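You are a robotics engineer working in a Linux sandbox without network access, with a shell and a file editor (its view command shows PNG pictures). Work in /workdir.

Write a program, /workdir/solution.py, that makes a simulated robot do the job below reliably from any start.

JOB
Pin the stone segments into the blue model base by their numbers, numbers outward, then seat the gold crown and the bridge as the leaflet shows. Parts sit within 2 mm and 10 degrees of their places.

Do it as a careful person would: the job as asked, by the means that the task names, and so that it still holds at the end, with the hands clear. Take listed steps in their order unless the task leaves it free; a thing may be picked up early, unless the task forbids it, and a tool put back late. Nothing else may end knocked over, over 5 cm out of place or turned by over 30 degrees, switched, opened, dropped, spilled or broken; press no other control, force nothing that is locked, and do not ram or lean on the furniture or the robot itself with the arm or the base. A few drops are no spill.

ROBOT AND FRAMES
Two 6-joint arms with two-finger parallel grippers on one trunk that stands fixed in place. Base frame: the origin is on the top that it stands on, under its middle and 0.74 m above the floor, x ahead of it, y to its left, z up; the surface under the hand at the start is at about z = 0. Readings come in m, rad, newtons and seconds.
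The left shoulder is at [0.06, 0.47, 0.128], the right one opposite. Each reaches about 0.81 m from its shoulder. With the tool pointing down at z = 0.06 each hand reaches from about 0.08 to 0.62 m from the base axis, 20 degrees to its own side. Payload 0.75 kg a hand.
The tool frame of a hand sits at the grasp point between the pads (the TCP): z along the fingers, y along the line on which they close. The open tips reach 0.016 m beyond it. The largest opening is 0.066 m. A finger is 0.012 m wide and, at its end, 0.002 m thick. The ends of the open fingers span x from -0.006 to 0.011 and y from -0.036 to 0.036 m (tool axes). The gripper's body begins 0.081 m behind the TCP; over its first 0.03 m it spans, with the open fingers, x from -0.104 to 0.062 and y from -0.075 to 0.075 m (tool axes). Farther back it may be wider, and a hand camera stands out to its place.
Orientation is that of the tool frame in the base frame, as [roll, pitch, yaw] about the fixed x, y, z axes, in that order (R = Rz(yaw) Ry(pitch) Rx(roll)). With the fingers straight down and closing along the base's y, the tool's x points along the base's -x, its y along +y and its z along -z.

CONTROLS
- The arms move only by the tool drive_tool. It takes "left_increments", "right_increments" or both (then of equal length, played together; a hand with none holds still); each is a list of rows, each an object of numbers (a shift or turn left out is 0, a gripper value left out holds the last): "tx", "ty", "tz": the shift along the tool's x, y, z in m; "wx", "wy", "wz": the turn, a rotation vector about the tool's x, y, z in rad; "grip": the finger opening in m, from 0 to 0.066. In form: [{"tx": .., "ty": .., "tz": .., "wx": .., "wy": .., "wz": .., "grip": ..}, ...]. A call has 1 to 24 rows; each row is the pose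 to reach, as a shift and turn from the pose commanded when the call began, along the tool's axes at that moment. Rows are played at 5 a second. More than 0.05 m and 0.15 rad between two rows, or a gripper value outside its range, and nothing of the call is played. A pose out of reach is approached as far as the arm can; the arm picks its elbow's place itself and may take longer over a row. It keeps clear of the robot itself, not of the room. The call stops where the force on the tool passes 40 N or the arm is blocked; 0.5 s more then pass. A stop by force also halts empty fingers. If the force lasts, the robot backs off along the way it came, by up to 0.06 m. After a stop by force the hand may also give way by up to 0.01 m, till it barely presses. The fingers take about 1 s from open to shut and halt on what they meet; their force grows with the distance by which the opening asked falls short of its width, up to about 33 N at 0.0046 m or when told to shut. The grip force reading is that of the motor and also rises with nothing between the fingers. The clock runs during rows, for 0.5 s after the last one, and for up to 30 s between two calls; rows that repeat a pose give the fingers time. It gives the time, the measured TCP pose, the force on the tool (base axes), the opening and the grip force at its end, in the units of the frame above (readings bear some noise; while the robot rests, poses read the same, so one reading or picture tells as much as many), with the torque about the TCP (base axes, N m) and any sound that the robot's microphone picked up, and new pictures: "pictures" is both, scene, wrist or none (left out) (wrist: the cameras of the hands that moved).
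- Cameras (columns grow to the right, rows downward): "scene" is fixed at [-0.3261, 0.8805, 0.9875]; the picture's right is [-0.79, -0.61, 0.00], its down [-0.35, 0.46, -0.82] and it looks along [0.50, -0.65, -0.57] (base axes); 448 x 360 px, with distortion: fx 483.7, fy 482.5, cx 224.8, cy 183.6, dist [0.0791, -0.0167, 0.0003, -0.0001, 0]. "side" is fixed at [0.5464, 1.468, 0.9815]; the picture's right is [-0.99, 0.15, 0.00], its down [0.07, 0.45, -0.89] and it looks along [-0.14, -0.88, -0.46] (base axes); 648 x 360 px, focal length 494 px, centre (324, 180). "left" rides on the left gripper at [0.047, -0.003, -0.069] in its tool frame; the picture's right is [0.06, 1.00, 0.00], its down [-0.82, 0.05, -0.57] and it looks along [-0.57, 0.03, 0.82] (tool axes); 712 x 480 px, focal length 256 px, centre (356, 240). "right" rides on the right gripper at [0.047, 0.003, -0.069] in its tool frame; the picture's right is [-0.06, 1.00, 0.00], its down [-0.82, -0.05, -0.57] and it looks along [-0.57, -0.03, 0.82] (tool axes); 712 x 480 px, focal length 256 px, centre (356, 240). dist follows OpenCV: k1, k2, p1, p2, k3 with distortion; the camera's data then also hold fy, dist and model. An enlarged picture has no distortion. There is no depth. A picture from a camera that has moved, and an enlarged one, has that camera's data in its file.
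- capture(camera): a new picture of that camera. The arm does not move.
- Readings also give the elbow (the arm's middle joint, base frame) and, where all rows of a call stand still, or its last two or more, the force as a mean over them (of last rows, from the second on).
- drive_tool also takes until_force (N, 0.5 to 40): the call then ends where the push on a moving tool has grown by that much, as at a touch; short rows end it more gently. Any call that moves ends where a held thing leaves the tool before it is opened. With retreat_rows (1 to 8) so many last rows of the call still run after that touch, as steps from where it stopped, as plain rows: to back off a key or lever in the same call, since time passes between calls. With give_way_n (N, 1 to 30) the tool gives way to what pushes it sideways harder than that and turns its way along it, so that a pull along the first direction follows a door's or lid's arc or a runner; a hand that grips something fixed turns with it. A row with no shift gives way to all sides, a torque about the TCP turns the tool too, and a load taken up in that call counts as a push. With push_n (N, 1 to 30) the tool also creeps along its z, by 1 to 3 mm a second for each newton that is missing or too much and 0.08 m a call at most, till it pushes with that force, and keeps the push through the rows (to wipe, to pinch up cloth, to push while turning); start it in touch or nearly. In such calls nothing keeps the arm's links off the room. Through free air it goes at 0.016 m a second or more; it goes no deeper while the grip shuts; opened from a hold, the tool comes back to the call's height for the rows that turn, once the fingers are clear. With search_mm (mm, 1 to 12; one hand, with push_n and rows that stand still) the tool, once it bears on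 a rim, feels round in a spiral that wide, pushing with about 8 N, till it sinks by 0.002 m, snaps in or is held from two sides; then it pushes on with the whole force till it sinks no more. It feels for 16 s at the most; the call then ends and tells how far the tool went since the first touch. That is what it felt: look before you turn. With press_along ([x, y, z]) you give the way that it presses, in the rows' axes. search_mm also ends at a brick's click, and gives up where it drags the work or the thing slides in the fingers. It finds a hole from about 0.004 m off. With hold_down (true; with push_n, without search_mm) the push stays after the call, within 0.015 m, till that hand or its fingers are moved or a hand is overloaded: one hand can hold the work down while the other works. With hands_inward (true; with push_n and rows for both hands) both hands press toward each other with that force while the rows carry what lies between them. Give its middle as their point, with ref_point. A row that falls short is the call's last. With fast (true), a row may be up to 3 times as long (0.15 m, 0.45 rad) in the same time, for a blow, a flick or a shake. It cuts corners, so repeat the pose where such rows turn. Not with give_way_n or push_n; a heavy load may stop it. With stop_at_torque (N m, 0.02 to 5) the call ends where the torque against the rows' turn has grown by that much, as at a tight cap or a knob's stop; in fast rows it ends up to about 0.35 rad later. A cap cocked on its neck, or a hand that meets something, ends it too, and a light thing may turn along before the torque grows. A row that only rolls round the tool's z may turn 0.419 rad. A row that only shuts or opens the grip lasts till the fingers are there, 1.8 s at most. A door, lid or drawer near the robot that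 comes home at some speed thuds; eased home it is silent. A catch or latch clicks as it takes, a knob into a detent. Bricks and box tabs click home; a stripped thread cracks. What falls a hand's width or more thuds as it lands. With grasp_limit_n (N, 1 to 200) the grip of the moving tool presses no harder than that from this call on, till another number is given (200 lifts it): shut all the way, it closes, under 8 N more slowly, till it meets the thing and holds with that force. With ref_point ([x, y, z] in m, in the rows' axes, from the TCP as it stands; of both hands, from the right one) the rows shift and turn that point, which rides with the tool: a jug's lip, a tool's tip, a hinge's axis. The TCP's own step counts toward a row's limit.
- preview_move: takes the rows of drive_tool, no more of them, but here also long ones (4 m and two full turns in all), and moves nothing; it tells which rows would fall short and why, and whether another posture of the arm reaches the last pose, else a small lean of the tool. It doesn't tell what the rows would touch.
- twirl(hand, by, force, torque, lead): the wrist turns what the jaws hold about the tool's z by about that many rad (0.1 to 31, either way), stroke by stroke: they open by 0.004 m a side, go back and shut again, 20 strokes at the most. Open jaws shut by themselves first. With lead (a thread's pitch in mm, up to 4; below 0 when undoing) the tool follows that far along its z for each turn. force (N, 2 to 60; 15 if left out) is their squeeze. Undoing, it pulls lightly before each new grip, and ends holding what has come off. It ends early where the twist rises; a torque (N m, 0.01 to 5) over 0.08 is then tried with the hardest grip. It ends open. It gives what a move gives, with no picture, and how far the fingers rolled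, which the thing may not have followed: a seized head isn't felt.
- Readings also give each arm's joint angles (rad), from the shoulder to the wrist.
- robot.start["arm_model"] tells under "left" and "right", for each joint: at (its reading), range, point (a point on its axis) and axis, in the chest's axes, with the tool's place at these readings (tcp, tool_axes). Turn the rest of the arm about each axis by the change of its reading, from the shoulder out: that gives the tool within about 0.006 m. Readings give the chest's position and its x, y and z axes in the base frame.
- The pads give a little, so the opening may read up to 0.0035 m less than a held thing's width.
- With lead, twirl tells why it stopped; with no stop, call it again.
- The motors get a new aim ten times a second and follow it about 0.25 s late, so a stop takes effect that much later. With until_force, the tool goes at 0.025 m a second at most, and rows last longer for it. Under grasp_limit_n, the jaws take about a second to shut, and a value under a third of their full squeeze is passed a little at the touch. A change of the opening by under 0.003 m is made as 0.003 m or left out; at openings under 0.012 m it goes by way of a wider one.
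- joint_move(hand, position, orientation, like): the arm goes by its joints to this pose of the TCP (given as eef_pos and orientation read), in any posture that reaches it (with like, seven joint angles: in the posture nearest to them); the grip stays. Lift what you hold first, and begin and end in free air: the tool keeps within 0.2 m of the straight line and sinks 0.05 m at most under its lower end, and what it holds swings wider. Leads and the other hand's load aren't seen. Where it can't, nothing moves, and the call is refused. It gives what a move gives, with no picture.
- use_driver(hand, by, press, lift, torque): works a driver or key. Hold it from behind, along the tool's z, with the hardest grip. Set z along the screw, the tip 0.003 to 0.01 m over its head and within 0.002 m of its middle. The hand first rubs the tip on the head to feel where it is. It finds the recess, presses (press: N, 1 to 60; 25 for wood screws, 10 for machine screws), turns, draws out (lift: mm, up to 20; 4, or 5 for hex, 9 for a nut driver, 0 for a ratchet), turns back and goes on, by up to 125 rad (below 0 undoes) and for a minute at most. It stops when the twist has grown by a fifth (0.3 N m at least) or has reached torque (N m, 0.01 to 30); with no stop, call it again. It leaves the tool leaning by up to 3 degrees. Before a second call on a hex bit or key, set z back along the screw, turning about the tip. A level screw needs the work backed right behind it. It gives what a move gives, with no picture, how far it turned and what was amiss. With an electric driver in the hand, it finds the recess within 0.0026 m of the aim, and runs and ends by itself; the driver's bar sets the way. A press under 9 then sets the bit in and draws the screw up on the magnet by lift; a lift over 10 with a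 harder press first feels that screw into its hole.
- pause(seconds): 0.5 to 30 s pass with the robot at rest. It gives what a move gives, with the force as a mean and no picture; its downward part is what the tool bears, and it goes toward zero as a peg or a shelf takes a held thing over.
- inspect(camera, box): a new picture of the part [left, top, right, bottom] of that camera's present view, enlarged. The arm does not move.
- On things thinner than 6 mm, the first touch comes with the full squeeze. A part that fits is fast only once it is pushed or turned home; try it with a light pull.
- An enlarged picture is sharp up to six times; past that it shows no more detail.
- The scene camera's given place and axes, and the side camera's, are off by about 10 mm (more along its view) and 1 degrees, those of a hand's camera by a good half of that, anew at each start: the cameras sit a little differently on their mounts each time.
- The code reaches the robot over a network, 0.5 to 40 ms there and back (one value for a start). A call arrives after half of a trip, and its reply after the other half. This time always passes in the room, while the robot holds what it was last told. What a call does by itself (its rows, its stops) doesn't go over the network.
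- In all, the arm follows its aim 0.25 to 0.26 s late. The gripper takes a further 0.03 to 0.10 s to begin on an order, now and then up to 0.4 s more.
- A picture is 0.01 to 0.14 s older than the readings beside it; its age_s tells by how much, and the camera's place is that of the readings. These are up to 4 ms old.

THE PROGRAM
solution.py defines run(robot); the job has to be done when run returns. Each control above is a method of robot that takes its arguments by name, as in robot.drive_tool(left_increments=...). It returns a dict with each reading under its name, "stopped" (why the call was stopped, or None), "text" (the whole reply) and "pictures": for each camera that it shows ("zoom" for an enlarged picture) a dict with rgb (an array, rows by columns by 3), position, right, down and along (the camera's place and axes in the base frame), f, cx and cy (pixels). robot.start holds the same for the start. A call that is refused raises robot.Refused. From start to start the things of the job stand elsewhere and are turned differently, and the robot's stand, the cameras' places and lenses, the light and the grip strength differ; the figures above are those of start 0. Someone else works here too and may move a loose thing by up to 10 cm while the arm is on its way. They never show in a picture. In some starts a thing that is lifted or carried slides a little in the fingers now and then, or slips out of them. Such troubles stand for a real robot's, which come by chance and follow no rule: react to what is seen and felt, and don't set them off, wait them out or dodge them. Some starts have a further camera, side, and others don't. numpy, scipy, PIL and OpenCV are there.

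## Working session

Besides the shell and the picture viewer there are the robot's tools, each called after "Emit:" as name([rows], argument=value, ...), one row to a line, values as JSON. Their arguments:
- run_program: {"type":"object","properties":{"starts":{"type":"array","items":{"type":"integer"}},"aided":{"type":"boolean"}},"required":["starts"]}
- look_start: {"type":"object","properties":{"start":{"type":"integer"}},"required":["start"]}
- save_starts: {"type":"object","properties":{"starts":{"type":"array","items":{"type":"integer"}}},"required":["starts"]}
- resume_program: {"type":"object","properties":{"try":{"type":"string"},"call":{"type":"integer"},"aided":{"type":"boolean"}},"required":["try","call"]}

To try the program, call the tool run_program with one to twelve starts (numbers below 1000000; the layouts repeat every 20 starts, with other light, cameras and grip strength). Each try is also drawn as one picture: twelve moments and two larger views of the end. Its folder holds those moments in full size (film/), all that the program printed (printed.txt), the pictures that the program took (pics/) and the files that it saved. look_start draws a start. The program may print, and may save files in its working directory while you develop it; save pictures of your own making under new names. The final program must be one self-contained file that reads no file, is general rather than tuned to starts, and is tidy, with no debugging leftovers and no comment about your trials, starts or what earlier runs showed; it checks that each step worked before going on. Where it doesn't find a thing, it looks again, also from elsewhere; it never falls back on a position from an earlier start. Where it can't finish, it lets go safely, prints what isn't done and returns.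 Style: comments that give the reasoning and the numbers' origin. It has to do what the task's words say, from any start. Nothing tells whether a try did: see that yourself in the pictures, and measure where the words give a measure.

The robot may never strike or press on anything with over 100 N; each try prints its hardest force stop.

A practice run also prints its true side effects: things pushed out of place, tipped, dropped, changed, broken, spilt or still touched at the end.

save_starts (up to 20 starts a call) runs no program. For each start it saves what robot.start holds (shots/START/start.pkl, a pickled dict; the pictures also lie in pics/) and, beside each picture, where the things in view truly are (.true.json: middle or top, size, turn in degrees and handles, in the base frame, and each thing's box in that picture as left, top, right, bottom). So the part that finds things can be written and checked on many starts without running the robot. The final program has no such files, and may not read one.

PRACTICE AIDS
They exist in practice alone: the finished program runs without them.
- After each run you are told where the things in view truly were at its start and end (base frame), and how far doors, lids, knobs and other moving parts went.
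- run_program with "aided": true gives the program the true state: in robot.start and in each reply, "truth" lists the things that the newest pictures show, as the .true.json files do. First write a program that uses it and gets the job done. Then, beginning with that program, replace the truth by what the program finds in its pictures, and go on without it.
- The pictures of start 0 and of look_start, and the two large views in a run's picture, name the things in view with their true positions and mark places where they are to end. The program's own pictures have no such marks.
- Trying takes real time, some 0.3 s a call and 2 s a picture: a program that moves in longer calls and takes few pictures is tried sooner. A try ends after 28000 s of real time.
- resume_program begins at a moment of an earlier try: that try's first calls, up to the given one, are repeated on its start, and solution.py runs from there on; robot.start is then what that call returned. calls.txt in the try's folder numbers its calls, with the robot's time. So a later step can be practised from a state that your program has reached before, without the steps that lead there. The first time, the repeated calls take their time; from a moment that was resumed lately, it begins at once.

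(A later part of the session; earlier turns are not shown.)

View /tmp/m.png

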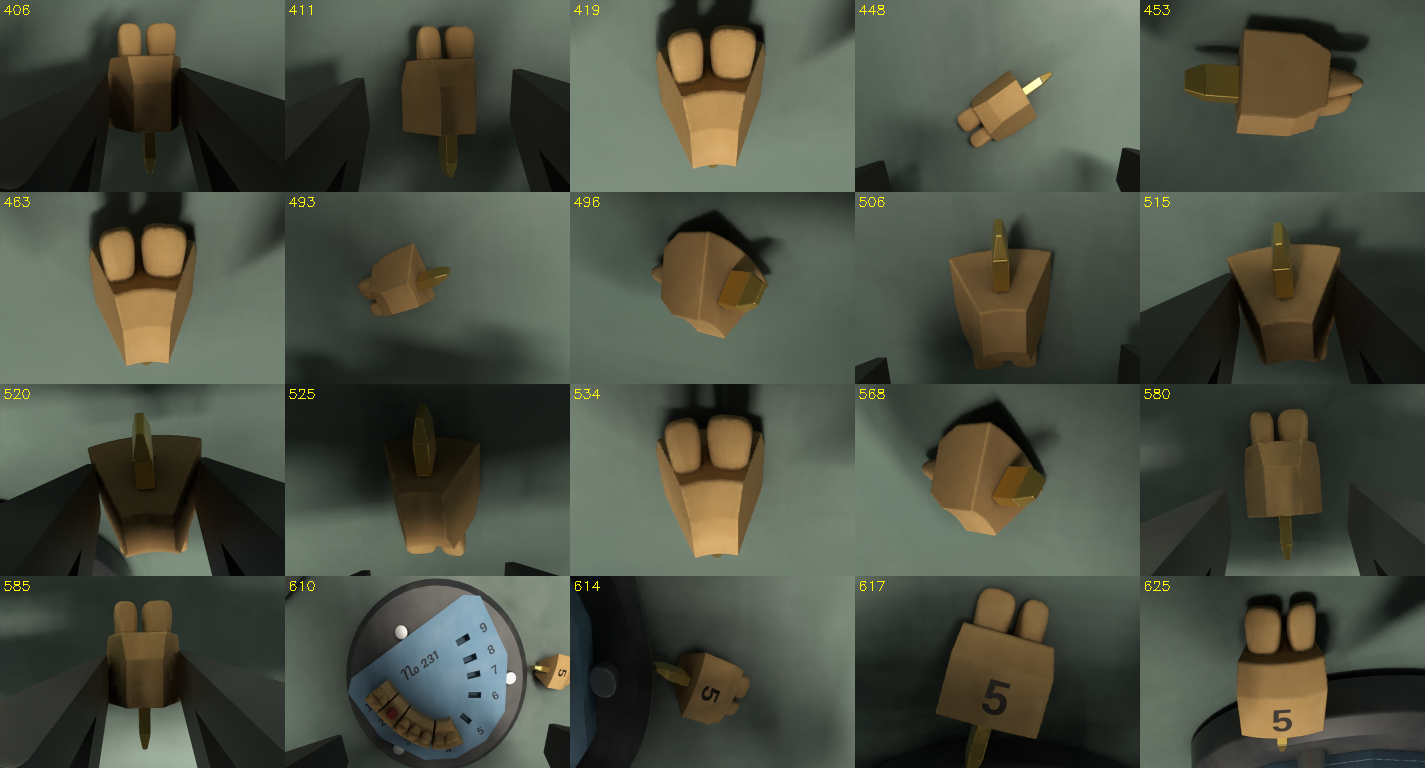

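```bash
cd /workdir; for d in runs/039_start*; do cmp -s $d/solution.py solution.py && echo -n "same "; done; echo; ls -d runs/00[1-5]*; for d in runs/00[1-3]*; do echo "$d: $(wc -l < $d/solution.py) lines, $(wc -l < $d/calls.txt) calls"; done; grep -hc "slid in" runs/039_start*/printed.txt | paste -sd' '; grep -hc "Looking again" runs/039_start*/printed.txt | paste -sd' '
```

```text
same same same same same same same same same same same same 
runs/002_start1
runs/003_start1
runs/004_start1
runs/005_start1
runs/002_start1:  lines,  calls
runs/003_start1: 53 lines, 10 calls
1 0 0 0 3 0 0 1 2 1 0 0
1 1 0 0 0 1 1 2 4 1 0 1bash: runs/002_start1/solution.py: No such file or directory
bash: runs/002_start1/calls.txt: No such file or directory
```

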